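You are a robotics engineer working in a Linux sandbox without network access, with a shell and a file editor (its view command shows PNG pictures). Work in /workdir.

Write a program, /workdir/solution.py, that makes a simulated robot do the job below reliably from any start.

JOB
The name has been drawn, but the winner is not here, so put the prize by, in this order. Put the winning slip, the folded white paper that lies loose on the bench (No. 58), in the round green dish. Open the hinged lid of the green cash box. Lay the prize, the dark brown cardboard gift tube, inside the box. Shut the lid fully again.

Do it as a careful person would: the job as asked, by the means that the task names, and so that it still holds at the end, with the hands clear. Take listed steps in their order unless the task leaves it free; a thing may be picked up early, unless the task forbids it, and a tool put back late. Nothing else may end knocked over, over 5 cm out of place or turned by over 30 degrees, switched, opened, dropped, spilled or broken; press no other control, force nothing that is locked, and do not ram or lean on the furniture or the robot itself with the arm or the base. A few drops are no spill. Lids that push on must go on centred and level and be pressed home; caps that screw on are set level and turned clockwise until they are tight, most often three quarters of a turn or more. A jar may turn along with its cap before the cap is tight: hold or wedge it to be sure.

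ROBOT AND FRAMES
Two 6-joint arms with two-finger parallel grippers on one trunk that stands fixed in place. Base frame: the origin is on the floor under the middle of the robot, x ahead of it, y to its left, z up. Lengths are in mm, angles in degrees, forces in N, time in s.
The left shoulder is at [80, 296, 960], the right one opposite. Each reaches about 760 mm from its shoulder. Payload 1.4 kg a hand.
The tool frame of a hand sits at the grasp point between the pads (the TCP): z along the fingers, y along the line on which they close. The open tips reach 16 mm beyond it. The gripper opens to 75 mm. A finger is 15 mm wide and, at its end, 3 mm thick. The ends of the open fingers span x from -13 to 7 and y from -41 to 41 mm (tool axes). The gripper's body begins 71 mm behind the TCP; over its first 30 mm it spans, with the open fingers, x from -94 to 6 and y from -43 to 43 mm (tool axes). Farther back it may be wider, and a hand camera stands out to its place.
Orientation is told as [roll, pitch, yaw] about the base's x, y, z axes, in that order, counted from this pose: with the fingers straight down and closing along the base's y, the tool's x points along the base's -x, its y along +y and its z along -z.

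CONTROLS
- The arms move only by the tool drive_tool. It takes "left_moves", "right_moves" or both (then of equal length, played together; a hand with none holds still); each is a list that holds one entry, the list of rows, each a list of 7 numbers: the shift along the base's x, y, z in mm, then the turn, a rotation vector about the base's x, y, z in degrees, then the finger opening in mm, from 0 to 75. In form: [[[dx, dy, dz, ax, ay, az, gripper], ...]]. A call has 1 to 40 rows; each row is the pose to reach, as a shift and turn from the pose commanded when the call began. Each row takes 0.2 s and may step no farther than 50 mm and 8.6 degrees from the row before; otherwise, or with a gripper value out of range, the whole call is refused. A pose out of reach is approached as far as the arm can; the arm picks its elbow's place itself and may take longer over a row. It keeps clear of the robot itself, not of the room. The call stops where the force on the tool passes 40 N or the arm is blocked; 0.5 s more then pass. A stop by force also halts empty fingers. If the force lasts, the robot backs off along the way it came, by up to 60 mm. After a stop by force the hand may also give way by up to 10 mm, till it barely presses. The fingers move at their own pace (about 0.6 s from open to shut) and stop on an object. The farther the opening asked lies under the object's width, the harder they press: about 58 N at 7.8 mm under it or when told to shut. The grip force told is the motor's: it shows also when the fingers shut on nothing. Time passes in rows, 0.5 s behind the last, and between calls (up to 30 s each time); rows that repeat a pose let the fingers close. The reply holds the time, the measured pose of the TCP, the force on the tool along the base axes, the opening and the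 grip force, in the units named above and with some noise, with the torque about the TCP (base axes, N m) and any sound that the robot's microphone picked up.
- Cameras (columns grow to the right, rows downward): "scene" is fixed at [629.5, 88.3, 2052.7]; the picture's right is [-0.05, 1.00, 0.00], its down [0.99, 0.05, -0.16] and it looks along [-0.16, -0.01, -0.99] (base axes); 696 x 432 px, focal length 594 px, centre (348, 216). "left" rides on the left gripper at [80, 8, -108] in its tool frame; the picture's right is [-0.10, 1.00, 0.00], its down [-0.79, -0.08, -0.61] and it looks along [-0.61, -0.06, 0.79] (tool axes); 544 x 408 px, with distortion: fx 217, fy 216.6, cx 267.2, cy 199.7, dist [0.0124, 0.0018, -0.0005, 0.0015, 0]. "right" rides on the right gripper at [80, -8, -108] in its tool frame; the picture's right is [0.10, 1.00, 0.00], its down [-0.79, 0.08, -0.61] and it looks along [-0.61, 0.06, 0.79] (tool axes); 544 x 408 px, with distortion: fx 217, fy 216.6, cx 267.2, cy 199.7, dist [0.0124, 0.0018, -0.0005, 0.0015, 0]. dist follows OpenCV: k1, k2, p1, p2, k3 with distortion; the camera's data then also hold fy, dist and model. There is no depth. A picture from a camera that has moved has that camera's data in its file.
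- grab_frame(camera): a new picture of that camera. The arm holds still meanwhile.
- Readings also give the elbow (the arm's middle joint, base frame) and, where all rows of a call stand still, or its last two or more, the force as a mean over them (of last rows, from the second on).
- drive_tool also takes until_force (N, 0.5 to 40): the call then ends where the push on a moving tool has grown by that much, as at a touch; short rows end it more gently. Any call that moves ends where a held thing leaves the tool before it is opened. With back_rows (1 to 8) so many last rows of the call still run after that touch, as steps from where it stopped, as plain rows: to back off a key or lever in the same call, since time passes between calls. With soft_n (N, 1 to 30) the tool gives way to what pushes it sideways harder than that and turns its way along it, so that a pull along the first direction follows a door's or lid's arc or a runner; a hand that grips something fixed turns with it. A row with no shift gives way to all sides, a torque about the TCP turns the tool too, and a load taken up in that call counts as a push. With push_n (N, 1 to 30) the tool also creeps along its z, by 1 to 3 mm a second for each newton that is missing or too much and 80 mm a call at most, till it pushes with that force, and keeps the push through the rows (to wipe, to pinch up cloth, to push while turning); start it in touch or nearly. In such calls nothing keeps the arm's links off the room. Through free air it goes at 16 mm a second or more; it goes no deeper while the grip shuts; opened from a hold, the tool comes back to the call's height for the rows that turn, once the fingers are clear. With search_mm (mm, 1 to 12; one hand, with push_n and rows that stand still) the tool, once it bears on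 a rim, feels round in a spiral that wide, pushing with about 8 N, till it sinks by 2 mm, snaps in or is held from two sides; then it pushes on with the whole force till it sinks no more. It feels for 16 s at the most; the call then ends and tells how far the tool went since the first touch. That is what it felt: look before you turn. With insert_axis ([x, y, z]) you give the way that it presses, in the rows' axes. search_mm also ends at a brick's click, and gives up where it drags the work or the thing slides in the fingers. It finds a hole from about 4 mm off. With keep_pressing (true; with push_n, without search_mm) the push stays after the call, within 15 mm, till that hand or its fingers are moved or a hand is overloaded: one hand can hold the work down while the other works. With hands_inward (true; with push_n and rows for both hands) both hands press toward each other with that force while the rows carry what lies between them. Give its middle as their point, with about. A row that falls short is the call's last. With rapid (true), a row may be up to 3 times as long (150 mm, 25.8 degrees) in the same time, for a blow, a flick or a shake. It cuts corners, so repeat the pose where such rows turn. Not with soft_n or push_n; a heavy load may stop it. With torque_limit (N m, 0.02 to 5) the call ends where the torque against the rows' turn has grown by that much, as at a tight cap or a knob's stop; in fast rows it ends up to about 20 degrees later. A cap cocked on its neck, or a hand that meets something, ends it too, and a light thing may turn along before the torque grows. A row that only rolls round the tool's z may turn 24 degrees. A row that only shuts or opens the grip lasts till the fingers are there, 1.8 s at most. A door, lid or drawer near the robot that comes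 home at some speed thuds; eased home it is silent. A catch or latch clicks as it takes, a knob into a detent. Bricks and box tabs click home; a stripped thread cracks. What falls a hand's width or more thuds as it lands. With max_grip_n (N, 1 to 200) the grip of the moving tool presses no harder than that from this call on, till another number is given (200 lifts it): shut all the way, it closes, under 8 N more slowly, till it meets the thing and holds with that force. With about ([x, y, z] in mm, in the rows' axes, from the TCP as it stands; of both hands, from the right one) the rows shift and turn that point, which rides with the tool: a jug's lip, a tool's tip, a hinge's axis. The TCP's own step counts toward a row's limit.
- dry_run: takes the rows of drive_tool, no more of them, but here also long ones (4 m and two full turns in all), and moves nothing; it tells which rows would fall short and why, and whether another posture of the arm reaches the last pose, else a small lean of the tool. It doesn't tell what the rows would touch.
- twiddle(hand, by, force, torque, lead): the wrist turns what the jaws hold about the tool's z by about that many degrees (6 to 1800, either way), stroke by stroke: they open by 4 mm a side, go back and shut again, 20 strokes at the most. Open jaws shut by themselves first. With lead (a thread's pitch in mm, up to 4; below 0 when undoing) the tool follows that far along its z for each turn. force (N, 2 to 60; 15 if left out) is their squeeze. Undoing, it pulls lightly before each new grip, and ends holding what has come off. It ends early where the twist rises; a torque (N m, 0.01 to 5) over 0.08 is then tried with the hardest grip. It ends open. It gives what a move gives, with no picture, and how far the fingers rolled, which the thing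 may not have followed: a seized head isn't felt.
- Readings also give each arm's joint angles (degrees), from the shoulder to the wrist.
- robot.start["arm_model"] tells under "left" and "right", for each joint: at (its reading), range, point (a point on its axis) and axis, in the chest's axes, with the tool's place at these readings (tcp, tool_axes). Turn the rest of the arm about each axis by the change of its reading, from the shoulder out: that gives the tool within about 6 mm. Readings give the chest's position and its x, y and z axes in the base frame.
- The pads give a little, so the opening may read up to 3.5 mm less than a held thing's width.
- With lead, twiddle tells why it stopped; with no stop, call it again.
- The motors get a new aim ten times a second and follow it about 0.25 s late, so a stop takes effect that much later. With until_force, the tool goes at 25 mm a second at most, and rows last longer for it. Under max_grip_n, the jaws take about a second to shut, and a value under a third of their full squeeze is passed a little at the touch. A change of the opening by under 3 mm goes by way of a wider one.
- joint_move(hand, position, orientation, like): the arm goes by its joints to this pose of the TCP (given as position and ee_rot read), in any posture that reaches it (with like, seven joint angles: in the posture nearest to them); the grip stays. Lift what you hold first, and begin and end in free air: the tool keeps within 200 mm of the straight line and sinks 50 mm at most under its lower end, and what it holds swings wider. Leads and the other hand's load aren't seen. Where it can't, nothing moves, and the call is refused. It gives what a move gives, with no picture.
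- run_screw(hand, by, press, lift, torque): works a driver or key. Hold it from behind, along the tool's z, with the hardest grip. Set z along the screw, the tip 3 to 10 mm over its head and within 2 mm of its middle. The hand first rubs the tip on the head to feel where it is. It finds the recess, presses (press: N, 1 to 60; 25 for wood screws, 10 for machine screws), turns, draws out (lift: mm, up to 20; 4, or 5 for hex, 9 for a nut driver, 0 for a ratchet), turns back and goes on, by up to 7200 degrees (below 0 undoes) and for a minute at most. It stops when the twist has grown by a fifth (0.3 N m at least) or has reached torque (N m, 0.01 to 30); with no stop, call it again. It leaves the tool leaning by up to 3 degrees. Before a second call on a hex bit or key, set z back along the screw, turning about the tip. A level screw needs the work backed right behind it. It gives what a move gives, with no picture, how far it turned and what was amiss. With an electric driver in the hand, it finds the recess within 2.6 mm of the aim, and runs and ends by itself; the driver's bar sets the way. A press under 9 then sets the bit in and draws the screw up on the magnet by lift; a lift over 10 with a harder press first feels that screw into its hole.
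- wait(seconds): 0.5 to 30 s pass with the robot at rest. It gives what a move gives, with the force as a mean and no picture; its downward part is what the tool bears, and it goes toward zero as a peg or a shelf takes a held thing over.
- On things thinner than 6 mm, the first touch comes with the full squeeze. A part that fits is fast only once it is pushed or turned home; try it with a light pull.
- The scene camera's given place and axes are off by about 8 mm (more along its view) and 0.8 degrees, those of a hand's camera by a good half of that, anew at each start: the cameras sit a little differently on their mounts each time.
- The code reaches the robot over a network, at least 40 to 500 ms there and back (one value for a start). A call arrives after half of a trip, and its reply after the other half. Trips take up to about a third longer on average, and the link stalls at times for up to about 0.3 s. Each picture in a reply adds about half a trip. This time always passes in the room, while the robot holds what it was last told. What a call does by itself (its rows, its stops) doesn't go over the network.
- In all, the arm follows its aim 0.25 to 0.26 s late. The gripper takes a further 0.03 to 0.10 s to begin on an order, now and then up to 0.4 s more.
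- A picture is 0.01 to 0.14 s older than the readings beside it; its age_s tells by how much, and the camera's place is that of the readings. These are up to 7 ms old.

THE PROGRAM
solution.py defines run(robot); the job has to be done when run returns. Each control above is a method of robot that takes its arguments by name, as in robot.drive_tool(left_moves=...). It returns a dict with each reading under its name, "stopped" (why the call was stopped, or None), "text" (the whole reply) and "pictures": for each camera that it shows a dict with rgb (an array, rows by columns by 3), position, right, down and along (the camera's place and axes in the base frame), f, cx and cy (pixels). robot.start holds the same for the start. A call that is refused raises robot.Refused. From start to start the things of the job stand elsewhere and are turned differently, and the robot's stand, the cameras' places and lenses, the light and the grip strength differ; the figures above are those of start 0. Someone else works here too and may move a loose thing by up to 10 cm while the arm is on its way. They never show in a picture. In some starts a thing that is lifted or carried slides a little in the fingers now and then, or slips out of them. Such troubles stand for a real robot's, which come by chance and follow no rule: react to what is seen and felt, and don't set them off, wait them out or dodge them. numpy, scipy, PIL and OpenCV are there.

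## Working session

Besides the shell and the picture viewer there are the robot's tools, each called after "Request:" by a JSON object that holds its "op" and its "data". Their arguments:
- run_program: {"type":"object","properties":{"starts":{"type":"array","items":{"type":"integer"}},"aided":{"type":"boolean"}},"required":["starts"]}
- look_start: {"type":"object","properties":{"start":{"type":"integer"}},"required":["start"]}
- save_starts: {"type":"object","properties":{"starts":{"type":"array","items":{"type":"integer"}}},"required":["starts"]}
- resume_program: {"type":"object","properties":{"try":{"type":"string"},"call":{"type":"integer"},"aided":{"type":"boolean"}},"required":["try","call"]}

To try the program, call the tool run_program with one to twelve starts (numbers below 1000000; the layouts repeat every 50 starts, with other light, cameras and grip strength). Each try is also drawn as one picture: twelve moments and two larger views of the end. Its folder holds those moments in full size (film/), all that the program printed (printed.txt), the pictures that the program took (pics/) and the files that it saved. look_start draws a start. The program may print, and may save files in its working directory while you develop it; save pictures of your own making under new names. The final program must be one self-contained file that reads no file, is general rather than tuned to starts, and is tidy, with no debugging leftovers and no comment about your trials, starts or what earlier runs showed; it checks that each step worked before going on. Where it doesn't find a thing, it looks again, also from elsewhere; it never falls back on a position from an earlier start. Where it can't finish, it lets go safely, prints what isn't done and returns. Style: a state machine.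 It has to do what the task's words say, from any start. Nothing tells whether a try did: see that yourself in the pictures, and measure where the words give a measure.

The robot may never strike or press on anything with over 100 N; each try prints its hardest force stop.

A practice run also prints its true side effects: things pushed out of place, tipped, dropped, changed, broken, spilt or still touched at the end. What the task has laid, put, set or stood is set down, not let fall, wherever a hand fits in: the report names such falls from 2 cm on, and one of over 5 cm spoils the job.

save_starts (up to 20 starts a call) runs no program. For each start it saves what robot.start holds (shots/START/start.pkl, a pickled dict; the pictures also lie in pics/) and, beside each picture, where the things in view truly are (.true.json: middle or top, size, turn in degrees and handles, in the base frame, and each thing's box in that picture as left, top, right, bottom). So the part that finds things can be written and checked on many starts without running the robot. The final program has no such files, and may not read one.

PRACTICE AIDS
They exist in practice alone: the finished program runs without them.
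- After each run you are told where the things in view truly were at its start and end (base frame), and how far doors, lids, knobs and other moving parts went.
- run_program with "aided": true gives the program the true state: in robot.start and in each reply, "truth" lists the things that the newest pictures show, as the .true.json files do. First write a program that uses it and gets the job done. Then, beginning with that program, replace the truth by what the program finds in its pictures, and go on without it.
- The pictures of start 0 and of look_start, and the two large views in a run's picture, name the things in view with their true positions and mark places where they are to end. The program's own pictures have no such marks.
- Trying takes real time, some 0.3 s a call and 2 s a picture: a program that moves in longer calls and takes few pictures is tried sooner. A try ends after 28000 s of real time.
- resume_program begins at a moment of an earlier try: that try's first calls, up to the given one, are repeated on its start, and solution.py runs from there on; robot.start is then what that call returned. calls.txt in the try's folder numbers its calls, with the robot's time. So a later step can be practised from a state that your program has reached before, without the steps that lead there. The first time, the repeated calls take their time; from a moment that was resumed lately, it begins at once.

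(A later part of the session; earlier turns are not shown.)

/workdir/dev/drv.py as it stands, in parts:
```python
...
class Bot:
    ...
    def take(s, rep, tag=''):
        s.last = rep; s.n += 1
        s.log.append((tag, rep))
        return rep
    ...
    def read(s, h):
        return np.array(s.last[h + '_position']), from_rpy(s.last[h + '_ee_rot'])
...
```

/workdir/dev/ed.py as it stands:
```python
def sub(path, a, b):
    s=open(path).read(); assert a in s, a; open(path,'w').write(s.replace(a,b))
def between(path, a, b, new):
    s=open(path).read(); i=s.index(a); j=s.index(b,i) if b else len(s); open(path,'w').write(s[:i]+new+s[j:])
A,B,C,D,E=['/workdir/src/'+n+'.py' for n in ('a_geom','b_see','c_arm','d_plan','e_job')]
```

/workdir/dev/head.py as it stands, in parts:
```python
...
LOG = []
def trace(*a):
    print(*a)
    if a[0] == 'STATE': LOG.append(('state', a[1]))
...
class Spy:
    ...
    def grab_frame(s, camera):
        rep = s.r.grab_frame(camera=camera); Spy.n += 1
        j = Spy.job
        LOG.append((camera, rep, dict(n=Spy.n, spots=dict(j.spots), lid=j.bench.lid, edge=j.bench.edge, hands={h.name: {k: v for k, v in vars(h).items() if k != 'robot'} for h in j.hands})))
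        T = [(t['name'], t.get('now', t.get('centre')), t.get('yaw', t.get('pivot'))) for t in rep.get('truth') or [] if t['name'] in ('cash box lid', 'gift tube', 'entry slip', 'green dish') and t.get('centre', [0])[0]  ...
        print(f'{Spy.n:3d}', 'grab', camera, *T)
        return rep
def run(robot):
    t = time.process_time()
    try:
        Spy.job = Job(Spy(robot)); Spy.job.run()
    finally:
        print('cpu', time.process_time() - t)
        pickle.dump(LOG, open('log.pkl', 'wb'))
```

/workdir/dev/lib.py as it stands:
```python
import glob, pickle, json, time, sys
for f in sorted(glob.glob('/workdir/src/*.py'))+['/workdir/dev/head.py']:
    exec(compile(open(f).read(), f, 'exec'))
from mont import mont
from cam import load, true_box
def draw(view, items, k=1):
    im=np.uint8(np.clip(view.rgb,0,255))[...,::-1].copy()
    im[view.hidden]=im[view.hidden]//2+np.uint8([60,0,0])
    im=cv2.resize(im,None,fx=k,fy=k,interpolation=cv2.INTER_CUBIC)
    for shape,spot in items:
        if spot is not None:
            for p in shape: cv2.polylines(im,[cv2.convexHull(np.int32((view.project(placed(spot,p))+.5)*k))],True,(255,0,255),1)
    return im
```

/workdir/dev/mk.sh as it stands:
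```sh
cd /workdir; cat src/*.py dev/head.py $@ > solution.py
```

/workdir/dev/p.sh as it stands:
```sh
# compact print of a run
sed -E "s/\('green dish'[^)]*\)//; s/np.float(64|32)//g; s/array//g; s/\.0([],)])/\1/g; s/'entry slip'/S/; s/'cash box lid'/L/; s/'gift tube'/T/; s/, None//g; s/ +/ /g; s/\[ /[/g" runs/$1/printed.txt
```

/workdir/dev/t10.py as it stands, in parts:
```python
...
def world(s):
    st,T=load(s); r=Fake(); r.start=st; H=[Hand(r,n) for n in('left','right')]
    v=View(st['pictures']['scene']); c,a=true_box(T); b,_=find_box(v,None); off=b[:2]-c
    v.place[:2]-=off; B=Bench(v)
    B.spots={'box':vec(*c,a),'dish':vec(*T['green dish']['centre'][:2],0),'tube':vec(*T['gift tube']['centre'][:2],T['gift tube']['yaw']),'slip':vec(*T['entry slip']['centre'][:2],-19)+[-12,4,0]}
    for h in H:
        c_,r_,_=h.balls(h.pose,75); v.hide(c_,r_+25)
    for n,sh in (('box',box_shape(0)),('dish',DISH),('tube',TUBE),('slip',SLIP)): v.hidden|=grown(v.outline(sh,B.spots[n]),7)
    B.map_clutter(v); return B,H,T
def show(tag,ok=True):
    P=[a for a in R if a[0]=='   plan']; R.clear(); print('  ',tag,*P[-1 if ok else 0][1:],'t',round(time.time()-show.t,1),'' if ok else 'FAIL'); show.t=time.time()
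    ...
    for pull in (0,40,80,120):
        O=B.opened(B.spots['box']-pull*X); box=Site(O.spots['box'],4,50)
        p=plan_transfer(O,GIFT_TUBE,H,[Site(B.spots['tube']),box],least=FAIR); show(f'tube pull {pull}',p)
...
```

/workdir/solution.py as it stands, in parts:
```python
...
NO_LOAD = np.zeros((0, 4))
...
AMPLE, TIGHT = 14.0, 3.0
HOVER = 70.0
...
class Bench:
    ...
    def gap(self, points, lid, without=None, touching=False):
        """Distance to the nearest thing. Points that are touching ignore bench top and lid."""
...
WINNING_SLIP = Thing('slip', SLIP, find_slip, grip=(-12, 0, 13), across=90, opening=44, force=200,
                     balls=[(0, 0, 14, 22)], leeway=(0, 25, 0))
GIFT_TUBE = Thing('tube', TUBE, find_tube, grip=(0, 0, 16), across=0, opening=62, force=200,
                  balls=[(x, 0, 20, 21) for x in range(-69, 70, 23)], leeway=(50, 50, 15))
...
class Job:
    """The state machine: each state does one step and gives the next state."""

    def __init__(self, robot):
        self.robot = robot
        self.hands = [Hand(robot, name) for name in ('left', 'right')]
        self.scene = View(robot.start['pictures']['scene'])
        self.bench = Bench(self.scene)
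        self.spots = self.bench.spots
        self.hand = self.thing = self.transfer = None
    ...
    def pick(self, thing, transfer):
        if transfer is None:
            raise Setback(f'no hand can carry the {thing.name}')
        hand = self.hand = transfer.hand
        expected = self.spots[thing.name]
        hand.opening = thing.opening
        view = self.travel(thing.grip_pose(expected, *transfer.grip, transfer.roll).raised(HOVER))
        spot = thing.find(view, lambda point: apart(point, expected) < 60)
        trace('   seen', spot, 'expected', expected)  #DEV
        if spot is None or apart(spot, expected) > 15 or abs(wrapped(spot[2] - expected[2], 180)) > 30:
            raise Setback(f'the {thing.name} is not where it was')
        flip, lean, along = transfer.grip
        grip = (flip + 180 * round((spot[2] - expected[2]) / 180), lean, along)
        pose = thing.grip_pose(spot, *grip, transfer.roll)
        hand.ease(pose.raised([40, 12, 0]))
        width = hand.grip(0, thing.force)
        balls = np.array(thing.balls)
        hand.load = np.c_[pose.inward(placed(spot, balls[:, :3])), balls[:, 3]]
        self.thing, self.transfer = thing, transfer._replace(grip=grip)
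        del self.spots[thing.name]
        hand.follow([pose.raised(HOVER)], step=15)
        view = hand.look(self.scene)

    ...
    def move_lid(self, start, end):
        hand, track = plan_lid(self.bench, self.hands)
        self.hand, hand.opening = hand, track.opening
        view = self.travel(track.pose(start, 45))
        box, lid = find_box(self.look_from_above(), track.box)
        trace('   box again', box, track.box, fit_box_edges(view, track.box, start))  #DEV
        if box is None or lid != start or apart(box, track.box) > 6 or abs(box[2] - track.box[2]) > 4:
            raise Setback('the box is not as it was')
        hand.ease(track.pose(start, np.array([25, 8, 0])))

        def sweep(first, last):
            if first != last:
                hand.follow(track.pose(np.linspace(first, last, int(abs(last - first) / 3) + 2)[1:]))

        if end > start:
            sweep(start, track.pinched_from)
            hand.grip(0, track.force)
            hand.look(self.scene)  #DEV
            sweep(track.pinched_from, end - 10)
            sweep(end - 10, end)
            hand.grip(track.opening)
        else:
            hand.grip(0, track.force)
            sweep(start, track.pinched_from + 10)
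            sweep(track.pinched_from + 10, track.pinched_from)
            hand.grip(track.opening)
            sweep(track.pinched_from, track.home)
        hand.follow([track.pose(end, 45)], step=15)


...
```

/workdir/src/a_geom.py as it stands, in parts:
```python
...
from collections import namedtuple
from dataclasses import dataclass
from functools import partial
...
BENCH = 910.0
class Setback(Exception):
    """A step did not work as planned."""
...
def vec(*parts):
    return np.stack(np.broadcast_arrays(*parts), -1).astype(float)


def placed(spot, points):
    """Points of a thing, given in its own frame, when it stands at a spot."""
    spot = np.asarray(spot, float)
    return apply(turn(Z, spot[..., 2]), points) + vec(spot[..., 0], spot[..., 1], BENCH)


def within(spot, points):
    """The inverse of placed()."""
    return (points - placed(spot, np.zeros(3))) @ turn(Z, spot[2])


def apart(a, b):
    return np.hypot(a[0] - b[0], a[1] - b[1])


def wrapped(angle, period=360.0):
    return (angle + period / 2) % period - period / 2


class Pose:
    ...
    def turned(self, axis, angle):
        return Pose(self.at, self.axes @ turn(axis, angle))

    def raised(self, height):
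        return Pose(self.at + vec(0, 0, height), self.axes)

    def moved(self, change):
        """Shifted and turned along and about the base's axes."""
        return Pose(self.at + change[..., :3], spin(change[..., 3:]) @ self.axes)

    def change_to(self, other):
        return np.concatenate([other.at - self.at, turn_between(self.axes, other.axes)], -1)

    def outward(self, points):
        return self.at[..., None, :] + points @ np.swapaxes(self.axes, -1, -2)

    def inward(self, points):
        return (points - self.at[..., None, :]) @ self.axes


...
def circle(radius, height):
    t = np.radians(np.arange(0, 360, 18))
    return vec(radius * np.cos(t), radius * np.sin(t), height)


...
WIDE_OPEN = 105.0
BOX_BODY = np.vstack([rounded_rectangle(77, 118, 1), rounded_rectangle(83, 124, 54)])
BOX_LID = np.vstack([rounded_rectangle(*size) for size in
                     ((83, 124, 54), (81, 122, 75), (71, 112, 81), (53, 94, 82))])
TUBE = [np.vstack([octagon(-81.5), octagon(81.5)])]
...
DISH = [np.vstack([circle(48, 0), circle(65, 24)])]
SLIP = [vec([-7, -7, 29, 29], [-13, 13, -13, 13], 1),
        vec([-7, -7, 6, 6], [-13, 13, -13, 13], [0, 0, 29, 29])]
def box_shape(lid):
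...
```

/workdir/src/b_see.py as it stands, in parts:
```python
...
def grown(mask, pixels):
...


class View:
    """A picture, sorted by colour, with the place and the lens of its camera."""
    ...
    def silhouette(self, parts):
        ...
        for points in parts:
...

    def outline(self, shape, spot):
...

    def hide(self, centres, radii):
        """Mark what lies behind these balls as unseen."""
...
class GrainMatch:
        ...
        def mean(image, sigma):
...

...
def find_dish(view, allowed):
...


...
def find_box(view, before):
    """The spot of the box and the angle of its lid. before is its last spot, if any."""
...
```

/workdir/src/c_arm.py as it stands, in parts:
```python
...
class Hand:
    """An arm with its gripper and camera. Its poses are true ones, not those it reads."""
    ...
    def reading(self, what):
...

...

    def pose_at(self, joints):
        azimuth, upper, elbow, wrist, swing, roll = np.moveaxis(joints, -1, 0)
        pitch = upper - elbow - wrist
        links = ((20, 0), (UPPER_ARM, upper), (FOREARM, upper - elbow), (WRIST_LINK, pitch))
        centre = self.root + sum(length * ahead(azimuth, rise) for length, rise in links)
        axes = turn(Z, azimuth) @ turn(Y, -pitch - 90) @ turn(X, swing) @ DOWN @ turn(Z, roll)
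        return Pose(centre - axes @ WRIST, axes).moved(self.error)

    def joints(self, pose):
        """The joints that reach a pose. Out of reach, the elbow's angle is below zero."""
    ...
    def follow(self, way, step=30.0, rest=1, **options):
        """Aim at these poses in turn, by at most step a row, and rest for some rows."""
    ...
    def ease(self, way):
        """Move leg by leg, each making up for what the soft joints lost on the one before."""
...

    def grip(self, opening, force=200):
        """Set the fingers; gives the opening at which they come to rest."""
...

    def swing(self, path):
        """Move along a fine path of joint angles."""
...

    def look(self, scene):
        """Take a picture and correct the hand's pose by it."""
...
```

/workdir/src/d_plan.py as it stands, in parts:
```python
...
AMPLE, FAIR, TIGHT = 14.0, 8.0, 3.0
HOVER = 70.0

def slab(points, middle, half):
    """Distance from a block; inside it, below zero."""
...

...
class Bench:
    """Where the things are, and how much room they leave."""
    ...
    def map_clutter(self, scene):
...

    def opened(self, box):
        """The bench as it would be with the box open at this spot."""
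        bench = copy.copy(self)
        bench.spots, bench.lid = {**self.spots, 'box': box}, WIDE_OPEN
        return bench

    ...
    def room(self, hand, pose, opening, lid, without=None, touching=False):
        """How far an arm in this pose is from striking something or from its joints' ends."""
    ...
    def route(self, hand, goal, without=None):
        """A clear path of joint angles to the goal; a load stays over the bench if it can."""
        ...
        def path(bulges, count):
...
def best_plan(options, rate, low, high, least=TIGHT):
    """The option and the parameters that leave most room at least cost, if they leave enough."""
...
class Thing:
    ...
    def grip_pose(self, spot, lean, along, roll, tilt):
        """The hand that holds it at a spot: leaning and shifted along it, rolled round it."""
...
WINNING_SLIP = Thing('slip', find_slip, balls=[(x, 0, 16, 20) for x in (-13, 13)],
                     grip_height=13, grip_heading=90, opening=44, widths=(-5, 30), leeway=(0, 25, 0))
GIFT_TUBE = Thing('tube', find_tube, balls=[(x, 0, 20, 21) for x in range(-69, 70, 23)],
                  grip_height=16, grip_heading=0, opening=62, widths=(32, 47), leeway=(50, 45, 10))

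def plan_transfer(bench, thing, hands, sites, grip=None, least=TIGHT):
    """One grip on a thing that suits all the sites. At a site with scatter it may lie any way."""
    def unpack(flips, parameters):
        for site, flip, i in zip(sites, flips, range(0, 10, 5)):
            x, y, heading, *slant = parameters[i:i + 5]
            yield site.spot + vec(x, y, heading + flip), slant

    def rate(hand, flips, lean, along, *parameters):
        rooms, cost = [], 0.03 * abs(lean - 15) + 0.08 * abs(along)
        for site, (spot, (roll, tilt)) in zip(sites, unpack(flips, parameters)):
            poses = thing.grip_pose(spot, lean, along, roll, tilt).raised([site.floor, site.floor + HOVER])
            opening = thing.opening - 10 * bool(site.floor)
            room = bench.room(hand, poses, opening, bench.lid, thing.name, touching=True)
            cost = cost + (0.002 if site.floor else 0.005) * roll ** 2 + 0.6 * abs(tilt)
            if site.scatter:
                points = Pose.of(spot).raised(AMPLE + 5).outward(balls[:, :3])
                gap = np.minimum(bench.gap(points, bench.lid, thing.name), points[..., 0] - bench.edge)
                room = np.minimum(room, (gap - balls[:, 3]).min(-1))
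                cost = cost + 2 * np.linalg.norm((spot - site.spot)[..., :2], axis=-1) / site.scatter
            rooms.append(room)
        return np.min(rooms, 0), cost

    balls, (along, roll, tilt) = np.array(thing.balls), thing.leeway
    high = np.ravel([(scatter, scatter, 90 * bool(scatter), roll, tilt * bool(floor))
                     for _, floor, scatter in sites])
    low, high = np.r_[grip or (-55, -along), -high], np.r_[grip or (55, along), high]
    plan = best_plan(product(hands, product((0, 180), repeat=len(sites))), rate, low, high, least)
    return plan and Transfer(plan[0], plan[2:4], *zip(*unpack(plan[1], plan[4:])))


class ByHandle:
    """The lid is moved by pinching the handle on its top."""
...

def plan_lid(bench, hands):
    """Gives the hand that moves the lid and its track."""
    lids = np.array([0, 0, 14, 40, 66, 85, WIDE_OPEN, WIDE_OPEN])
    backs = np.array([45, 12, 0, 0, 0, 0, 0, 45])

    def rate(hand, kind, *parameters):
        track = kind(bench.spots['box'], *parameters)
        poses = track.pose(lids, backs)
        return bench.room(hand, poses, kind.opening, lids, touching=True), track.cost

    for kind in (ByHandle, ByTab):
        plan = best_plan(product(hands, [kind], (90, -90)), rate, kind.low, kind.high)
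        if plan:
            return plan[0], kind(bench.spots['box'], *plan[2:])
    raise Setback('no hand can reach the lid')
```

```bash
cd /workdir && python - <<'EOF'
import sys; sys.path.insert(0,'dev')
from ed import *
sub(D,"(scatter, scatter, 90 * bool(scatter), roll, tilt * bool(floor))","(scatter, scatter, 90 * bool(scatter), *((roll, tilt) if floor else (13, 0)))")
sub(D,"leeway=(0, 25, 0)","leeway=(0, 15, 0)"); sub(D,"leeway=(50, 45, 10)","leeway=(50, 35, 8)")
sub(D,"(0.002 if site.floor else 0.005)","(0.002 if site.floor else 0.012)")
sub(D,"backs = np.array([45, 12,","backs = np.array([45, 20,")
between(D,"def plan_lid",None,'''def plan_lid(bench, hands):
    """Gives the hand that moves the lid and its track."""
    lids = np.array([0, 0, 14, 40, 66, 85, WIDE_OPEN, WIDE_OPEN])
    backs = np.array([STAND_OFF, 20, 0, 0, 0, 0, 0, STAND_OFF])

    def rate(hand, kind, *parameters):
        track = kind(bench.spots['box'], *parameters)
        return bench.room(hand, track.pose(lids, backs), kind.opening, lids, touching=True), track.cost

    for least, kind in product((FAIR, TIGHT), (ByHandle, ByTab)):
        plan = best_plan(product(hands, [kind], (90, -90)), rate, kind.low, kind.high, least)
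        if plan:
            return plan[0], kind(bench.spots['box'], *plan[2:])
    raise Setback('no hand can reach the lid')


def plan_slide(bench, hands, goal):
    """Gives the hand that slides the shut box to a spot and its tracks at both ends."""
    benches = bench, bench.imagined(goal, 0.0)

    def rate(hand, *parameters):
        tracks = [ByHandle(each.spots['box'], *parameters) for each in benches]
        rooms = [each.room(hand, track.pose(0.0, [0, STAND_OFF]), track.opening, 0.0, touching=True)
                 for each, track in zip(benches, tracks)]
        return np.minimum(*rooms), 3 * tracks[0].cost

    way = placed(np.linspace(bench.spots['box'], goal, 8)[1:, None], BOX_FOOT)
    plan = best_plan(product(hands, (90, -90)), rate, ByHandle.low, ByHandle.high)
    if plan is None or bench.gap(way, 0.0, 'box', touching=True).min() < -10:
        raise Setback('the box cannot be slid')
    return plan[0], *(ByHandle(each.spots['box'], *plan[1:]) for each in benches)
''')
sub(D,'''    def opened(self, box):
        """The bench as it would be with the box open at this spot."""''','''    def imagined(self, box, lid):
        """The bench as it would be with the box at this spot and its lid at this angle."""''')
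sub(D,"'box': box}, WIDE_OPEN","'box': box}, lid")
sub(D,"HOVER = 70.0","HOVER, STAND_OFF = 70.0, 45.0")
sub(A,"BOX_LID =","BOX_FOOT = vec(*np.meshgrid(np.linspace(-80, 80, 7), np.linspace(-120, 120, 9)), 20).reshape(-1, 3)\nBOX_LID =")
sub('/workdir/dev/t10.py',"B.opened(B.spots['box']-pull*X)","B.imagined(B.spots['box']-pull*X,WIDE_OPEN)")
EOF
cat > src/e_job.py <<'EOF'


# ----------------------------------------------------------------- the job

PARKED = np.array([50.0, 122, 100, 85, 0, 0])
LOOKOUTS = [np.array([azimuth, 95.0, 76, 85, 0, 0]) for azimuth in (-20, -45, 10)]
DISH_FLOOR, BOX_FLOOR = 6.0, 3.0
MOST_SETBACKS, MOST_STEPS = 12, 120


class Job:
    """The state machine: each state does one step and gives the next state."""

    def __init__(self, robot):
        self.robot = robot
        self.hands = [Hand(robot, name) for name in ('left', 'right')]
        self.scene = View(robot.start['pictures']['scene'])
        self.bench = Bench(self.scene)
        self.spots = self.bench.spots
        self.hand = self.way_out = None
        self.thing = self.transfer = self.target = self.box_goal = self.box_home = None
        self.slip_in_dish = self.tube_in_box = self.lid_home = False

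    def run(self):
        state, setbacks = self.get_ready, 0
        for _ in range(MOST_STEPS):
            trace('STATE', state.__name__)  #DEV
            try:
                state = state()
            except (Setback, self.robot.Refused) as trouble:
                print(f'Setback in {state.__name__}: {trouble}')
                state, setbacks = self.recover, setbacks + 1
            if state is None:
                print('Done: the slip is in the dish and the tube is shut in the box.')
                return
            if setbacks > MOST_SETBACKS:
                break
        self.give_up()

    # States

    def get_ready(self):
        """Raise the arms over the bench and learn how far off their readings are."""
        for hand in self.hands:
            if hand.pose.at[2] < BENCH + 100:
                hand.follow([hand.pose.turned(Y, 12).raised(BENCH + 115 - hand.pose.at[2])], rest=0)
            hand.swing(np.linspace(hand.joints(hand.pose), hand.mirrored(LOOKOUTS[0]), 400))
            hand.look(self.scene)
            hand.swing(np.linspace(hand.joints(hand.pose), hand.mirrored(PARKED), 400))
        return self.survey

    def survey(self):
        """Look at the bench with the arms out of the way and choose what comes next."""
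        self.park()
        self.map_bench()
        if not self.slip_in_dish:
            return self.plan_slip
        if not self.tube_in_box:
            return self.plan_tube
        if self.bench.lid:
            return self.shut_lid
        if not self.lid_home:
            return self.press_lid
        if self.box_home is not None and apart(self.spots['box'], self.box_home) > 20:
            self.box_goal = self.box_home
            return self.slide_box
        return None

    def plan_slip(self):
        self.thing, self.target = WINNING_SLIP, 'dish'
        sites = Site(self.spots['slip']), self.target_site(self.spots['dish'])
        self.transfer = plan_transfer(self.bench, WINNING_SLIP, self.hands, sites)
        if not self.transfer:
            raise Setback('no hand can carry the slip to the dish')
        return self.pick

    def plan_tube(self):
        """Make sure that the tube can pass the open lid, if need be by moving it or the box."""
        self.thing, self.target, lying = GIFT_TUBE, 'box', Site(self.spots['tube'])
        is_open = self.bench.lid > 0
        for pull in (0, 40, 80, 120):
            box = self.spots['box'] - pull * X
            plan = partial(plan_transfer, self.bench.imagined(box, WIDE_OPEN), GIFT_TUBE, self.hands)
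            self.transfer = plan((lying, self.target_site(box)), least=TIGHT if is_open else FAIR + 2 * bool(pull))
            relay = self.transfer or plan((Site(lying.spot, 0, 250), self.target_site(box)), least=FAIR + 2)
            if relay:
                break
        else:
            raise Setback('no hand can carry the tube to the box')
        if pull:
            self.box_goal = box
            return self.shut_lid if is_open else self.slide_box
        if self.transfer:
            return self.pick if is_open else self.open_lid
        self.target = 'bench'
        self.transfer = plan_transfer(self.bench, GIFT_TUBE, self.hands, (lying, Site(relay.spots[0])))
        if not self.transfer and not is_open:
            raise Setback('no hand can get at the tube')
        return self.pick if self.transfer else self.shut_lid

    def pick(self):
        thing, (hand, grip, (planned, _), (slant, _)) = self.thing, self.transfer
        hand.opening = thing.opening
        view = self.travel(hand, thing.grip_pose(planned, *grip, *slant).raised(HOVER))
        seen = thing.find(view, near(planned, 70))
        trace('   seen', seen, 'planned', planned)  #DEV
        if seen is None or apart(seen, planned) > 30 or abs(wrapped(seen[2] - planned[2], 180)) > 30:
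            raise Setback(f'the {thing.name} is not where it was')
        spot = vec(*seen[:2], planned[2] + wrapped(seen[2] - planned[2], 180))
        pose = thing.grip_pose(spot, *grip, *slant)
        if self.bench.room(hand, pose, thing.opening, self.bench.lid, thing.name, touching=True) < 0:
            raise Setback(f'there is no room to grip the {thing.name}')
        self.way_out = pose.raised(HOVER)
        hand.ease(pose.raised([42, 12, 0]))
        hand.grip(0)
        balls = np.array(thing.balls)
        hand.load = np.c_[pose.inward(placed(spot, balls[:, :3])), balls[:, 3]]
        del self.spots[thing.name]
        self.withdraw()
        self.check_hold(hand.look(self.scene))
        return self.lay

    def lay(self):
        hand, thing, target = self.hand, self.thing, self.target
        site = self.target_site(self.spots.get(target, self.transfer.spots[1]))
        plan = plan_transfer(self.bench, thing, [hand], [site], self.transfer.grip)
        if not plan:
            raise Setback(f'the {thing.name} cannot be laid there')
        pose = thing.grip_pose(plan.spots[0], *plan.grip, *plan.slants[0]).raised(site.floor)
        view = self.travel(hand, pose.raised(HOVER))
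        self.check_hold(view)
        if self.has_moved(target, view):
            return self.lay
        self.way_out = pose.raised(HOVER)
        hand.ease(pose.raised([55, 30, 10, 0]))
        hand.grip(thing.opening - 10)
        hand.load = NO_LOAD
        self.withdraw()
        self.note(thing.name, thing.find(hand.look(self.scene), near(site.spot, 110)))
        return self.survey

    def open_lid(self):
        self.lid_home = False
        hand, track = plan_lid(self.bench, self.hands)
        self.reach_lid(hand, track)
        self.sweep(track, 0, track.pinched_from)
        self.pinch_lid(track)
        self.sweep(track, track.pinched_from, WIDE_OPEN)
        hand.grip(track.opening)
        self.withdraw()
        return self.survey

    def shut_lid(self):
        hand, track = plan_lid(self.bench, self.hands)
        self.reach_lid(hand, track)
        self.pinch_lid(track)
        hand.heard_click = False
        self.sweep(track, WIDE_OPEN, track.pinched_from)
        hand.grip(track.opening)
        self.sweep(track, track.pinched_from, track.lowest)
        self.withdraw()
        self.lid_home = hand.heard_click
        return self.survey

    def press_lid(self):
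        """Press on a lid whose catch was not heard to take."""
        hand, track = plan_lid(self.bench, self.hands)
        self.reach_lid(hand, track)
        self.sweep(track, 0, -8)
        self.lid_home = hand.pose.at[2] < track.pose(0.0).at[2] + 5
        self.way_out = track.pose(0.0, STAND_OFF)
        self.withdraw()
        return self.survey

    def slide_box(self):
        hand, here, there = plan_slide(self.bench, self.hands, self.box_goal)
        self.reach_lid(hand, here)
        self.pinch_lid(here)
        if self.box_home is None:
            self.box_home = here.box
        self.way_out = None
        change = here.pose(0.0).change_to(there.pose(0.0))
        hand.ease(here.pose(0.0).moved(np.outer([0.7, 1], change)))
        hand.follow([hand.pose])
        hand.grip(there.opening)
        self.spots['box'], self.way_out = there.box, there.pose(0.0, STAND_OFF)
        self.withdraw()
        return self.survey

    def recover(self):
        """Get clear after a setback; what is still held goes back onto the bench."""
        if self.hand and self.feels_load():
            self.withdraw()
            self.target = 'bench'
            self.transfer = self.transfer._replace(spots=self.transfer.spots[:1] * 2)
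            return self.lay
        if self.hand:
            self.let_go()
        return self.survey

    def give_up(self):
        for step in (self.set_down, self.let_go, self.park) if self.hand else ():
            with suppress(Setback, self.robot.Refused):
                step()
        for done, step in ((self.slip_in_dish, 'the slip is not in the dish'),
                           (self.tube_in_box, 'the tube is not in the box'),
                           (self.lid_home, 'the lid has not been shut over the tube')):
            if not done:
                print(f'Not done: {step}.')

    # Seeing

    def look_from_above(self):
        self.scene = View(self.robot.grab_frame(camera='scene')['pictures']['scene'])
        for hand in self.hands:
            centres, radii, _ = hand.balls(hand.pose, hand.reading('opening'))
            self.scene.hide(centres, radii + 15)
        return copy.copy(self.scene)

    def map_bench(self):
        view = self.look_from_above()
        for name in ('slip', 'tube'):
            self.spots.pop(name, None)
        wanted = [('box', self.locate_box, None), ('dish', find_dish, DISH)]
        wanted += [('tube', find_tube, TUBE)] * (not self.tube_in_box)
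        wanted += [('slip', find_slip, SLIP)] * (not self.slip_in_dish)
        known = view.hidden.copy()
        for name, find, shape in wanted:
            spot = find(view, partial(self.may_lie, name))
            self.note(name, self.look_around(name, find) if spot is None else spot)
            known |= view.outline(shape or box_shape(self.bench.lid), self.spots[name])
        view.hidden = grown(known, 4)
        self.bench.map_clutter(view)
        trace('   spots', self.spots, self.bench.lid)  #DEV

    def locate_box(self, view, _=None):
        box, lid = find_box(view, self.spots.get('box'))
        if box is not None:
            self.bench.lid = lid
        return box

    def may_lie(self, name, point):
        if name != 'tube' and slab(within(self.spots['box'], point), (0, 0), (83, 124)) < 0:
            return False
        return -15 < point[0] - self.bench.edge < 400 and abs(point[1]) < 620

    def look_around(self, name, find):
        """Search with the hands' cameras for what the scene picture does not show."""
        for posture, hand in product(LOOKOUTS, self.hands):
            pose = hand.pose_at(hand.mirrored(posture))
            if self.bench.room(hand, pose, hand.opening, self.bench.lid) > AMPLE:
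                spot = find(self.travel(hand, pose), partial(self.may_lie, name))
                self.park()
                if spot is not None:
                    return spot
        return None

    def note(self, name, spot):
        if spot is None:
            raise Setback(f'the {name} is not seen')
        self.spots[name] = spot
        if name == 'slip':
            self.slip_in_dish = apart(placed(spot, 11 * X), self.spots['dish']) < 45
        elif name == 'tube':
            self.tube_in_box = (abs(within(self.spots['box'], placed(spot, TUBE[0]))) < (90, 131, 99)).all()

    def has_moved(self, name, view):
        """Look whether the dish or the box still stands where it stood."""
        if name == 'bench':
            return False
        before, lid = self.spots[name], self.bench.lid
        if name == 'dish':
            spot = find_dish(view, near(before, 150))
            self.note(name, find_dish(self.look_from_above(), near(before, 150)) if spot is None else spot)
            trace('   dish again', self.spots[name], before)  #DEV
            return apart(self.spots[name], before) > 10
        self.note(name, self.locate_box(self.look_from_above()))
        trace('   box again', self.spots[name], before)  #DEV
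        return self.bench.lid != lid or (abs(self.spots[name] - before) > (5, 5, 3)).any()

    def feels_load(self):
        thinnest, widest = self.thing.widths if self.thing else (0, 0)
        return len(self.hand.load) and thinnest < self.hand.reading('opening') < widest

    def check_hold(self, view):
        hand = self.hand
        between = view.silhouette([hand.pose.outward(circle(22, 16))])
        trace('   hold', view.white[between].mean(), view.brown[between].mean())  #DEV
        if not self.feels_load() or self.thing is WINNING_SLIP and view.white[between].mean() < 0.04:
            hand.load = NO_LOAD
            raise Setback(f'the {self.thing.name} is not in the hand')

    # Moving

    def target_site(self, spot):
        floor, scatter = {'dish': (DISH_FLOOR, 5), 'box': (BOX_FLOOR, 50), 'bench': (0, 0)}[self.target]
        return Site(spot, floor, scatter)

    def park(self):
        if self.hand:
            self.hand.swing(self.bench.route(self.hand, self.hand.mirrored(PARKED)))
            self.hand = None

    def travel(self, hand, pose):
        self.hand = hand
        hand.swing(self.bench.route(hand, hand.joints(pose)))
        return hand.look(self.scene)

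    def withdraw(self):
        way_out, self.way_out = self.way_out, None
        if way_out:
            self.hand.follow([way_out], step=12)

    def set_down(self):
        hand = self.hand
        if self.feels_load() and hand.pose.at[0] > self.bench.edge + 30:
            self.way_out = hand.pose
            hand.follow([hand.pose.raised(BENCH + 25 - hand.pose.at[2])], step=8, until_force=15)

    def let_go(self):
        self.hand.load = NO_LOAD
        self.hand.grip(max(self.hand.opening, 50))
        self.withdraw()

    def reach_lid(self, hand, track):
        lid, hand.opening = self.bench.lid, track.opening
        if self.has_moved('box', self.travel(hand, track.pose(lid, STAND_OFF))):
            raise Setback('the box is not as it was')
        self.way_out = track.pose(lid, STAND_OFF)
        hand.ease(track.pose(lid, [25, 8, 0]))

    def pinch_lid(self, track):
        if not 2.5 < self.hand.grip(0, track.force) < 20:
            raise Setback('the fingers missed the lid')

    def sweep(self, track, first, last):
        if first != last:
            self.way_out = None
            self.hand.follow(track.pose(np.linspace(first, last, int(abs(last - first) / 3) + 2)[1:]))
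            self.way_out = track.pose(last, STAND_OFF)


def run(robot):
    Job(robot).run()
EOF
python - <<'EOF'
import sys; sys.path.insert(0,'/workdir/dev')
from ed import *
sub(A,"from dataclasses","from contextlib import suppress\nfrom dataclasses")
sub(A,"def wrapped(",'''def near(spot, distance):
    return lambda point: apart(point, spot) < distance


def wrapped(''')
sub(C,"    def pose_at(",'''    def mirrored(self, posture):
        return posture * [self.side, 1, 1, 1, self.side, self.side]

    def pose_at(''')
EOF
cat > dev/t11.py <<'EOF'
from t10 import *
for s in (0,2):
    B,H,T=world(s); h=H[0]
    print(h.joints(h.pose),h.joints(h.pose.turned(Y, 12).raised(140)),h.joints(h.pose.turned(Y, -12).raised(140)))
EOF
python dev/t11.py
```

```text
[-11.  82. 105.  67.   0. -11.] [-10.  75.  67. 110.  -2. -10.] [-12.  97.  86.  89.   3. -12.]
[ 16.  83. 105.  68.   0.  16.] [ 14.  76.  68. 110.   3.  14.] [18. 97. 85. 90. -3. 18.]
```

```bash
cd /workdir && sed -i 's/hand.pose.turned(Y, 12)/hand.pose.turned(Y, -15)/' src/e_job.py && sh dev/mk.sh && python -c "import ast;ast.parse(open('solution.py').read())"
python - <<'EOF'
s=open('/workdir/dev/head.py').read()
s=s.replace("def trace(*a):\n    print(*a)","import builtins\nOUT = []\ndef print(*a): OUT.append(' '.join(map(str, a)))\ndef trace(*a):\n    print(*a)")
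s=s.replace("        pickle.dump(LOG, open('log.pkl', 'wb'))","        pickle.dump(LOG, open('log.pkl', 'wb'))\n        open('trace.txt', 'w').write('\\n'.join(OUT) + '\\n')\n        builtins.print('\\n'.join(l for l in OUT if l.startswith(('Setback', 'Done', 'Not done'))))")
open('/workdir/dev/head.py','w').write(s)
s=open('/workdir/dev/lib.py').read()
s=s.replace("from mont import","del print\nfrom mont import"); open('/workdir/dev/lib.py','w').write(s)
EOF
sed -i 's/printed.txt/trace.txt/' dev/p.sh; sh dev/mk.sh
```

```text
(no output)
```

Request:
{"op": "run_program", "data": {"starts": [2,14,16,17,18,39], "aided": true}}

```text
start 2: the program crashed; ended at 143 s after 55 calls; force stops 0; side effects: cash box tipped; cash box was pushed out of place; picture: runs/008_start2/film.png
truly, at the start (base frame, mm): entry slip middle [432.0, -30.0, 918.0], its own corners [[408.0, -35.0, 910.0], [420.0, -40.0, 939.0], [429.0, -15.0, 939.0], [417.0, -11.0, 910.0]], 61% lying open; green dish middle [510.0, -120.0, 922.0], turned -90.0 degrees; cash box lid middle [486.0, 133.0, 986.0], turned to -0.0 degrees (shut 0.0, open 105.0); gift tube middle [494.0, 336.0, 930.0], turned 175.0 degrees; narrow sheath middle [505.0, -304.0, 919.0], turned -99.0 degrees; yellow note middle [450.0, 600.0, 910.0], its own corners [[404.0, 645.0, 910.0], [422.0, 542.0, 910.0], [497.0, 555.0, 910.0], [478.0, 658.0, 910.0]], 100% lying open; yellow note middle [596.0, -274.0, 919.0], its own corners [[561.0, -228.0, 910.0], [570.0, -327.0, 910.0], [631.0, -322.0, 910.0], [622.0, -222.0, 910.0]], 94% lying open; cash box middle [486.0, 135.0, 936.0], turned -5.0 degrees; short sheath middle [653.0, -299.0, 918.0], turned 99.0 degrees; yellow note middle [646.0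, -126.0, 910.0], its own corners [[618.0, -68.0, 910.0], [600.0, -171.0, 910.0], [674.0, -184.0, 910.0], [693.0, -81.0, 911.0]], 100% lying open; curved sheath middle [474.0, -580.0, 926.0], turned -79.0 degrees; russet sheath middle [645.0, -534.0, 919.0], turned -90.0 degrees
truly, at the end (base frame, mm): entry slip middle [508.0, -109.0, 922.0], its own corners [[491.0, -90.0, 914.0], [494.0, -104.0, 944.0], [519.0, -100.0, 944.0], [517.0, -86.0, 914.0]], 62% lying open; green dish middle [510.0, -120.0, 922.0], turned -90.0 degrees; cash box lid middle [501.0, 353.0, 942.0], turned to 105.0 degrees (shut 0.0, open 105.0); gift tube middle [482.0, 223.0, 940.0], turned 176.0 degrees; cash box top [488.0, 173.0, 977.0], turned -4.0 degrees; curved sheath middle [474.0, -580.0, 926.0], turned -79.0 degrees; narrow sheath middle [505.0, -304.0, 919.0], turned -99.0 degrees; cash box middle [490.0, 191.0, 989.0], turned -4.0 degrees
truly, parts that move: cash box lid turns from 0 (shut) to 105 (open) degrees: -0 at the start, -0 to 105 on the way, 105 at the end
Traceback (most recent call last):
  File "solution.py", line 1309, in run
    pickle.dump(LOG, open('log.pkl', 'wb'))
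    ~~~~~~~~~~~^^^^^^^^^^^^^^^^^^^^^^^^^^^^
_pickle.PicklingError: Can't pickle <class '<run_path>.Pose'>: import of module '<run_path>' failed

start 14: the program crashed; ended at 188 s after 72 calls; force stops 0; side effects: gift tube broken; picture: runs/008_start14/film.png
truly, at the start (base frame, mm): entry slip middle [382.0, -30.0, 918.0], its own corners [[358.0, -35.0, 910.0], [370.0, -40.0, 939.0], [379.0, -15.0, 939.0], [367.0, -11.0, 910.0]], 61% lying open; green dish middle [460.0, -120.0, 922.0], turned -90.0 degrees; cash box lid middle [516.0, 228.0, 986.0], turned to -0.0 degrees (shut 0.0, open 105.0); gift tube middle [413.0, 422.0, 930.0], turned 14.0 degrees; cash box middle [518.0, 228.0, 936.0], turned -87.0 degrees; curved sheath middle [424.0, -580.0, 926.0], turned -79.0 degrees; narrow sheath middle [455.0, -304.0, 919.0], turned -99.0 degrees; yellow note middle [400.0, 600.0, 910.0], its own corners [[354.0, 645.0, 910.0], [372.0, 542.0, 910.0], [447.0, 555.0, 910.0], [428.0, 658.0, 910.0]], 100% lying open; yellow note middle [546.0, -274.0, 919.0], its own corners [[511.0, -228.0, 910.0], [520.0, -327.0, 910.0], [581.0, -322.0, 910.0], [572.0, -222.0, 910.0]], 94% lying open; russet sheath middle [595.0, -534.0, 919.0], turned -90.0 degrees; short sheath middle [603.0, -299.0, 918.0], turned 99.0 degrees
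truly, at the end (base frame, mm): entry slip middle [459.0, -103.0, 924.0], its own corners [[437.0, -87.0, 914.0], [451.0, -115.0, 950.0], [472.0, -99.0, 949.0], [460.0, -75.0, 914.0]], 62% lying open; green dish middle [460.0, -120.0, 922.0], turned -90.0 degrees; cash box lid middle [526.0, 227.0, 986.0], turned to -0.0 degrees (shut 0.0, open 105.0); gift tube middle [522.0, 238.0, 934.0], turned -51.0 degrees; yellow note middle [400.0, 600.0, 910.0], its own corners [[354.0, 645.0, 910.0], [372.0, 542.0, 910.0], [447.0, 555.0, 910.0], [428.0, 658.0, 910.0]], 100% lying open; curved sheath middle [424.0, -580.0, 926.0], turned -79.0 degrees; narrow sheath middle [455.0, -304.0, 919.0], turned -99.0 degrees; yellow note middle [400.0, 750.0, 910.0], its own corners [[384.0, 811.0, 910.0], [346.0, 718.0, 910.0], [417.0, 689.0, 910.0], [454.0, 782.0, 910.0]], 100% lying open; cash box middle [528.0, 227.0, 936.0], turned -86.0 degrees; yellow note middle [546.0, -274.0, 919.0], its own corners [[511.0, -228.0, 910.0], [520.0, -327.0, 910.0], [581.0, -322.0, 910.0], [572.0, -222.0, 910.0]], 94% lying open
truly, parts that move: cash box lid turns from 0 (shut) to 105 (open) degrees: -0 at the start, -0 to 105 on the way, -0 at the end
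Traceback (most recent call last):
  File "solution.py", line 1309, in run
    pickle.dump(LOG, open('log.pkl', 'wb'))
    ~~~~~~~~~~~^^^^^^^^^^^^^^^^^^^^^^^^^^^^
_pickle.PicklingError: Can't pickle <class '<run_path>.Pose'>: import of module '<run_path>' failed

start 16: the program crashed; ended at 440 s after 170 calls; force stops 0; side effects: gift tube broken; cash box was pushed out of place; picture: runs/008_start16/film.png
truly, at the start (base frame, mm): entry slip middle [482.0, -80.0, 918.0], its own corners [[458.0, -85.0, 910.0], [470.0, -90.0, 939.0], [479.0, -65.0, 939.0], [467.0, -61.0, 910.0]], 61% lying open; green dish middle [576.0, -132.0, 922.0], turned -88.0 degrees; cash box lid middle [561.0, 260.0, 986.0], turned to -0.0 degrees (shut 0.0, open 105.0); gift tube middle [421.0, 204.0, 930.0], turned 96.0 degrees; cash box middle [559.0, 260.0, 936.0], turned 87.0 degrees; narrow sheath middle [555.0, -354.0, 919.0], turned -99.0 degrees; yellow note middle [646.0, -324.0, 919.0], its own corners [[611.0, -278.0, 910.0], [620.0, -377.0, 910.0], [681.0, -372.0, 910.0], [672.0, -272.0, 910.0]], 94% lying open; yellow note middle [500.0, 550.0, 910.0], its own corners [[454.0, 595.0, 910.0], [472.0, 492.0, 910.0], [547.0, 505.0, 910.0], [528.0, 608.0, 910.0]], 100% lying open; short sheath middle [703.0, -349.0, 918.0], turned 99.0 degrees; yellow note middle [696.0, -176.0, 910.0], its own corners [[668.0, -118.0, 910.0], [650.0, -221.0, 910.0], [724.0, -234.0, 910.0], [743.0, -131.0, 911.0]], 100% lying open; curved sheath middle [524.0, -630.0, 926.0], turned -79.0 degrees
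truly, at the end (base frame, mm): entry slip middle [562.0, -114.0, 923.0], its own corners [[585.0, -123.0, 915.0], [576.0, -112.0, 945.0], [554.0, -128.0, 944.0], [564.0, -139.0, 914.0]], 61% lying open; green dish middle [576.0, -132.0, 922.0], turned -88.0 degrees; cash box lid middle [472.0, 258.0, 986.0], turned to -0.0 degrees (shut 0.0, open 105.0); cash box middle [470.0, 258.0, 936.0], turned 85.0 degrees; yellow note middle [500.0, 550.0, 910.0], its own corners [[454.0, 595.0, 910.0], [472.0, 492.0, 910.0], [547.0, 505.0, 910.0], [528.0, 608.0, 910.0]], 100% lying open; narrow sheath middle [555.0, -354.0, 919.0], turned -99.0 degrees; curved sheath middle [524.0, -630.0, 926.0], turned -79.0 degrees; yellow note middle [500.0, 700.0, 910.0], its own corners [[484.0, 761.0, 910.0], [446.0, 668.0, 910.0], [517.0, 639.0, 910.0], [554.0, 732.0, 910.0]], 100% lying open
truly, parts that move: cash box lid turns from 0 (shut) to 105 (open) degrees: -0 at the start, -0 to 105 on the way, -0 at the end
Traceback (most recent call last):
  File "solution.py", line 1309, in run
    pickle.dump(LOG, open('log.pkl', 'wb'))
    ~~~~~~~~~~~^^^^^^^^^^^^^^^^^^^^^^^^^^^^
_pickle.PicklingError: Can't pickle <class '<run_path>.Pose'>: import of module '<run_path>' failed

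start 17: the program crashed; ended at 206 s after 68 calls; force stops 0; side effects: none; picture: runs/008_start17/film.png
truly, at the start (base frame, mm): entry slip middle [432.0, 20.0, 918.0], its own corners [[408.0, 15.0, 910.0], [420.0, 10.0, 939.0], [429.0, 35.0, 939.0], [417.0, 39.0, 910.0]], 61% lying open; green dish middle [446.0, -81.0, 922.0], turned -95.0 degrees; cash box lid middle [670.0, 212.0, 986.0], turned to -0.0 degrees (shut 0.0, open 105.0); gift tube middle [491.0, 440.0, 930.0], turned -155.0 degrees; narrow sheath middle [505.0, -254.0, 919.0], turned -99.0 degrees; yellow note middle [596.0, -224.0, 919.0], its own corners [[561.0, -178.0, 910.0], [570.0, -277.0, 910.0], [631.0, -272.0, 910.0], [622.0, -172.0, 910.0]], 94% lying open; curved sheath middle [474.0, -530.0, 926.0], turned -79.0 degrees; short sheath middle [653.0, -249.0, 918.0], turned 99.0 degrees; cash box middle [668.0, 212.0, 936.0], turned 85.0 degrees; yellow note middle [646.0, -76.0, 910.0], its own corners [[618.0, -18.0, 910.0], [600.0, -121.0, 910.0], [674.0, -134.0, 910.0], [693.0, -31.0, 911.0]], 100% lying open; russet sheath middle [645.0, -484.0, 919.0], turned -90.0 degrees; yellow note middle [450.0, 650.0, 910.0], its own corners [[404.0, 695.0, 910.0], [422.0, 592.0, 910.0], [497.0, 605.0, 910.0], [478.0, 708.0, 910.0]], 100% lying open
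truly, at the end (base frame, mm): entry slip middle [434.0, -76.0, 924.0], its own corners [[407.0, -74.0, 914.0], [433.0, -91.0, 949.0], [445.0, -68.0, 950.0], [420.0, -52.0, 914.0]], 62% lying open; green dish middle [446.0, -81.0, 922.0], turned -95.0 degrees; cash box lid middle [670.0, 212.0, 986.0], turned to -0.0 degrees (shut 0.0, open 105.0); gift tube middle [491.0, 440.0, 930.0], turned -155.0 degrees; curved sheath middle [474.0, -530.0, 926.0], turned -79.0 degrees; yellow note middle [450.0, 650.0, 910.0], its own corners [[404.0, 695.0, 910.0], [422.0, 592.0, 910.0], [497.0, 605.0, 910.0], [478.0, 708.0, 910.0]], 100% lying open; narrow sheath middle [505.0, -254.0, 919.0], turned -99.0 degrees
truly, parts that move: cash box lid turns from 0 (shut) to 105 (open) degrees: -0 at the start, -0 to -0 on the way, -0 at the end
Traceback (most recent call last):
  File "solution.py", line 1309, in run
    pickle.dump(LOG, open('log.pkl', 'wb'))
    ~~~~~~~~~~~^^^^^^^^^^^^^^^^^^^^^^^^^^^^
_pickle.PicklingError: Can't pickle <class '<run_path>.Pose'>: import of module '<run_path>' failed

start 18: the program crashed; ended at 217 s after 62 calls; force stops 0; side effects: none; picture: runs/008_start18/film.png
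truly, at the start (base frame, mm): entry slip middle [432.0, -80.0, 918.0], its own corners [[408.0, -85.0, 910.0], [420.0, -90.0, 939.0], [429.0, -65.0, 939.0], [417.0, -61.0, 910.0]], 61% lying open; green dish middle [483.0, -185.0, 922.0], turned 73.0 degrees; cash box lid middle [529.0, 172.0, 986.0], turned to -0.0 degrees (shut 0.0, open 105.0); gift tube middle [367.0, 238.0, 930.0], turned -93.0 degrees; narrow sheath middle [505.0, -354.0, 919.0], turned -99.0 degrees; yellow note middle [450.0, 550.0, 910.0], its own corners [[404.0, 595.0, 910.0], [422.0, 492.0, 910.0], [497.0, 505.0, 910.0], [478.0, 608.0, 910.0]], 100% lying open; yellow note middle [596.0, -324.0, 919.0], its own corners [[561.0, -278.0, 910.0], [570.0, -377.0, 910.0], [631.0, -372.0, 910.0], [622.0, -272.0, 910.0]], 94% lying open; yellow note middle [450.0, 700.0, 910.0], its own corners [[434.0, 761.0, 910.0], [396.0, 668.0, 910.0], [467.0, 639.0, 910.0], [504.0, 732.0, 910.0]], 100% lying open; yellow note middle [646.0, -176.0, 910.0], its own corners [[618.0, -118.0, 910.0], [600.0, -221.0, 910.0], [674.0, -234.0, 910.0], [693.0, -131.0, 911.0]], 100% lying open; short sheath middle [653.0, -349.0, 918.0], turned 99.0 degrees; cash box middle [527.0, 172.0, 936.0], turned 90.0 degrees; curved sheath middle [474.0, -630.0, 926.0], turned -79.0 degrees; yellow note middle [710.0, -87.0, 910.0], its own corners [[683.0, -35.0, 910.0], [687.0, -140.0, 910.0], [738.0, -139.0, 911.0], [734.0, -34.0, 910.0]], 100% lying open
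truly, at the end (base frame, mm): entry slip middle [432.0, -80.0, 918.0], its own corners [[408.0, -85.0, 910.0], [420.0, -90.0, 939.0], [429.0, -65.0, 939.0], [417.0, -61.0, 910.0]], 61% lying open; green dish middle [483.0, -185.0, 922.0], turned 73.0 degrees; cash box lid middle [529.0, 172.0, 986.0], turned to -0.0 degrees (shut 0.0, open 105.0); gift tube middle [367.0, 238.0, 930.0], turned -93.0 degrees; yellow note middle [450.0, 550.0, 910.0], its own corners [[404.0, 595.0, 910.0], [422.0, 492.0, 910.0], [497.0, 505.0, 910.0], [478.0, 608.0, 910.0]], 100% lying open; narrow sheath middle [505.0, -354.0, 919.0], turned -99.0 degrees; curved sheath middle [474.0, -630.0, 926.0], turned -79.0 degrees; yellow note middle [450.0, 700.0, 910.0], its own corners [[434.0, 761.0, 910.0], [396.0, 668.0, 910.0], [467.0, 639.0, 910.0], [504.0, 732.0, 910.0]], 100% lying open; yellow note middle [596.0, -324.0, 919.0], its own corners [[561.0, -278.0, 910.0], [570.0, -377.0, 910.0], [631.0, -372.0, 910.0], [622.0, -272.0, 910.0]], 94% lying open
truly, parts that move: cash box lid turns from 0 (shut) to 105 (open) degrees: -0 at the start, -0 to -0 on the way, -0 at the end
Traceback (most recent call last):
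  File "solution.py", line 1309, in run
    pickle.dump(LOG, open('log.pkl', 'wb'))
    ~~~~~~~~~~~^^^^^^^^^^^^^^^^^^^^^^^^^^^^
_pickle.PicklingError: Can't pickle <class '<run_path>.Pose'>: import of module '<run_path>' failed

start 39: the program crashed; ended at 1514 s after 511 calls; force stops 0; side effects: cash box was pushed out of place; picture: runs/008_start39/film.png
truly, at the start (base frame, mm): entry slip middle [432.0, -130.0, 918.0], its own corners [[408.0, -135.0, 910.0], [420.0, -140.0, 939.0], [429.0, -115.0, 939.0], [417.0, -111.0, 910.0]], 61% lying open; green dish middle [399.0, -234.0, 922.0], turned -89.0 degrees; cash box lid middle [452.0, 45.0, 986.0], turned to -0.0 degrees (shut 0.0, open 105.0); gift tube middle [409.0, 290.0, 930.0], turned -41.0 degrees; narrow sheath middle [505.0, -404.0, 919.0], turned -99.0 degrees; yellow note middle [450.0, 500.0, 910.0], its own corners [[404.0, 545.0, 910.0], [422.0, 442.0, 910.0], [497.0, 455.0, 910.0], [478.0, 558.0, 910.0]], 100% lying open; yellow note middle [596.0, -374.0, 919.0], its own corners [[561.0, -328.0, 910.0], [570.0, -427.0, 910.0], [631.0, -422.0, 910.0], [622.0, -322.0, 910.0]], 94% lying open; yellow note middle [450.0, 650.0, 910.0], its own corners [[434.0, 711.0, 910.0], [396.0, 618.0, 910.0], [467.0, 589.0, 910.0], [504.0, 682.0, 910.0]], 100% lying open; short sheath middle [653.0, -399.0, 918.0], turned 99.0 degrees; curved sheath middle [474.0, -680.0, 926.0], turned -79.0 degrees; yellow note middle [646.0, -226.0, 910.0], its own corners [[618.0, -168.0, 910.0], [600.0, -271.0, 910.0], [674.0, -284.0, 910.0], [693.0, -181.0, 911.0]], 100% lying open; russet sheath middle [645.0, -634.0, 919.0], turned -90.0 degrees; neatsfoot oil bottle middle [445.0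, 859.0, 1033.0], turned -85.0 degrees
truly, at the end (base frame, mm): entry slip middle [406.0, -225.0, 923.0], its own corners [[406.0, -200.0, 914.0], [397.0, -215.0, 946.0], [418.0, -230.0, 947.0], [428.0, -214.0, 914.0]], 61% lying open; green dish middle [399.0, -234.0, 922.0], turned -89.0 degrees; cash box lid middle [439.0, 96.0, 986.0], turned to -0.0 degrees (shut 0.0, open 105.0); gift tube middle [409.0, 290.0, 930.0], turned -41.0 degrees; yellow note middle [450.0, 500.0, 910.0], its own corners [[404.0, 545.0, 910.0], [422.0, 442.0, 910.0], [497.0, 455.0, 910.0], [478.0, 558.0, 910.0]], 100% lying open; narrow sheath middle [505.0, -404.0, 919.0], turned -99.0 degrees; yellow note middle [450.0, 650.0, 910.0], its own corners [[434.0, 711.0, 910.0], [396.0, 618.0, 910.0], [467.0, 589.0, 910.0], [504.0, 682.0, 910.0]], 100% lying open; curved sheath middle [474.0, -680.0, 926.0], turned -79.0 degrees; yellow note middle [596.0, -374.0, 919.0], its own corners [[561.0, -328.0, 910.0], [570.0, -427.0, 910.0], [631.0, -422.0, 910.0], [622.0, -322.0, 910.0]], 94% lying open
truly, parts that move: cash box lid turns from 0 (shut) to 105 (open) degrees: -0 at the start, -0 to 105 on the way, -0 at the end
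Traceback (most recent call last):
  File "solution.py", line 1309, in run
    pickle.dump(LOG, open('log.pkl', 'wb'))
    ~~~~~~~~~~~^^^^^^^^^^^^^^^^^^^^^^^^^^^^
_pickle.PicklingError: Can't pickle <class '<run_path>.Pose'>: import of module '<run_path>' failed
```

```bash
cd /workdir; python - <<'EOF'
s=open('/workdir/dev/head.py').read()
s=s.replace("if k != 'robot'","if k not in ('robot', 'aim')")
s=s.replace("        pickle.dump(LOG, open('log.pkl', 'wb'))\n","")+"        pickle.dump(LOG, open('log.pkl', 'wb'))\n"
open('/workdir/dev/head.py','w').write(s)
EOF
tail -32 runs/008_start2/calls.txt | cut -c1-200; ls runs/008_start2/pics | grep png | tr '\n' ' '; df -h . | tail -1; du -sh runs
```

```text
24 51.2 s drive_tool
25 53.5 s drive_tool
26 53.8 s grab_frame
27 60.9 s drive_tool
28 61.2 s grab_frame
29 72.3 s drive_tool
30 72.6 s grab_frame
31 73.3 s grab_frame
32 75.2 s drive_tool
33 76.8 s drive_tool
34 78.1 s drive_tool
35 79.9 s drive_tool
36 88.2 s drive_tool
37 90.0 s drive_tool
38 91.8 s drive_tool
39 96.8 s drive_tool
40 97.2 s grab_frame
41 104.2 s drive_tool
42 104.6 s grab_frame
43 106.9 s drive_tool
44 108.5 s drive_tool
45 109.9 s drive_tool
46 111.8 s drive_tool
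47 114.0 s drive_tool
48 114.3 s grab_frame
49 121.2 s drive_tool
50 121.5 s grab_frame
51 122.2 s grab_frame
52 132.8 s drive_tool
53 134.6 s drive_tool
54 137.1 s drive_tool
55 143.0 s drive_tool
000_left.png 000_right.png 000_scene.png 003_left.png 009_right.png 012_scene.png 015_right.png 022_right.png 025_right.png 034_right.png 037_scene.png 040_left.png 041_scene.png 053_scene.png 056_left.png 063_left.png 066_left.png 067_scene.png /dev/vda        252G  1.9G   80G   3% /
290M	runs
```

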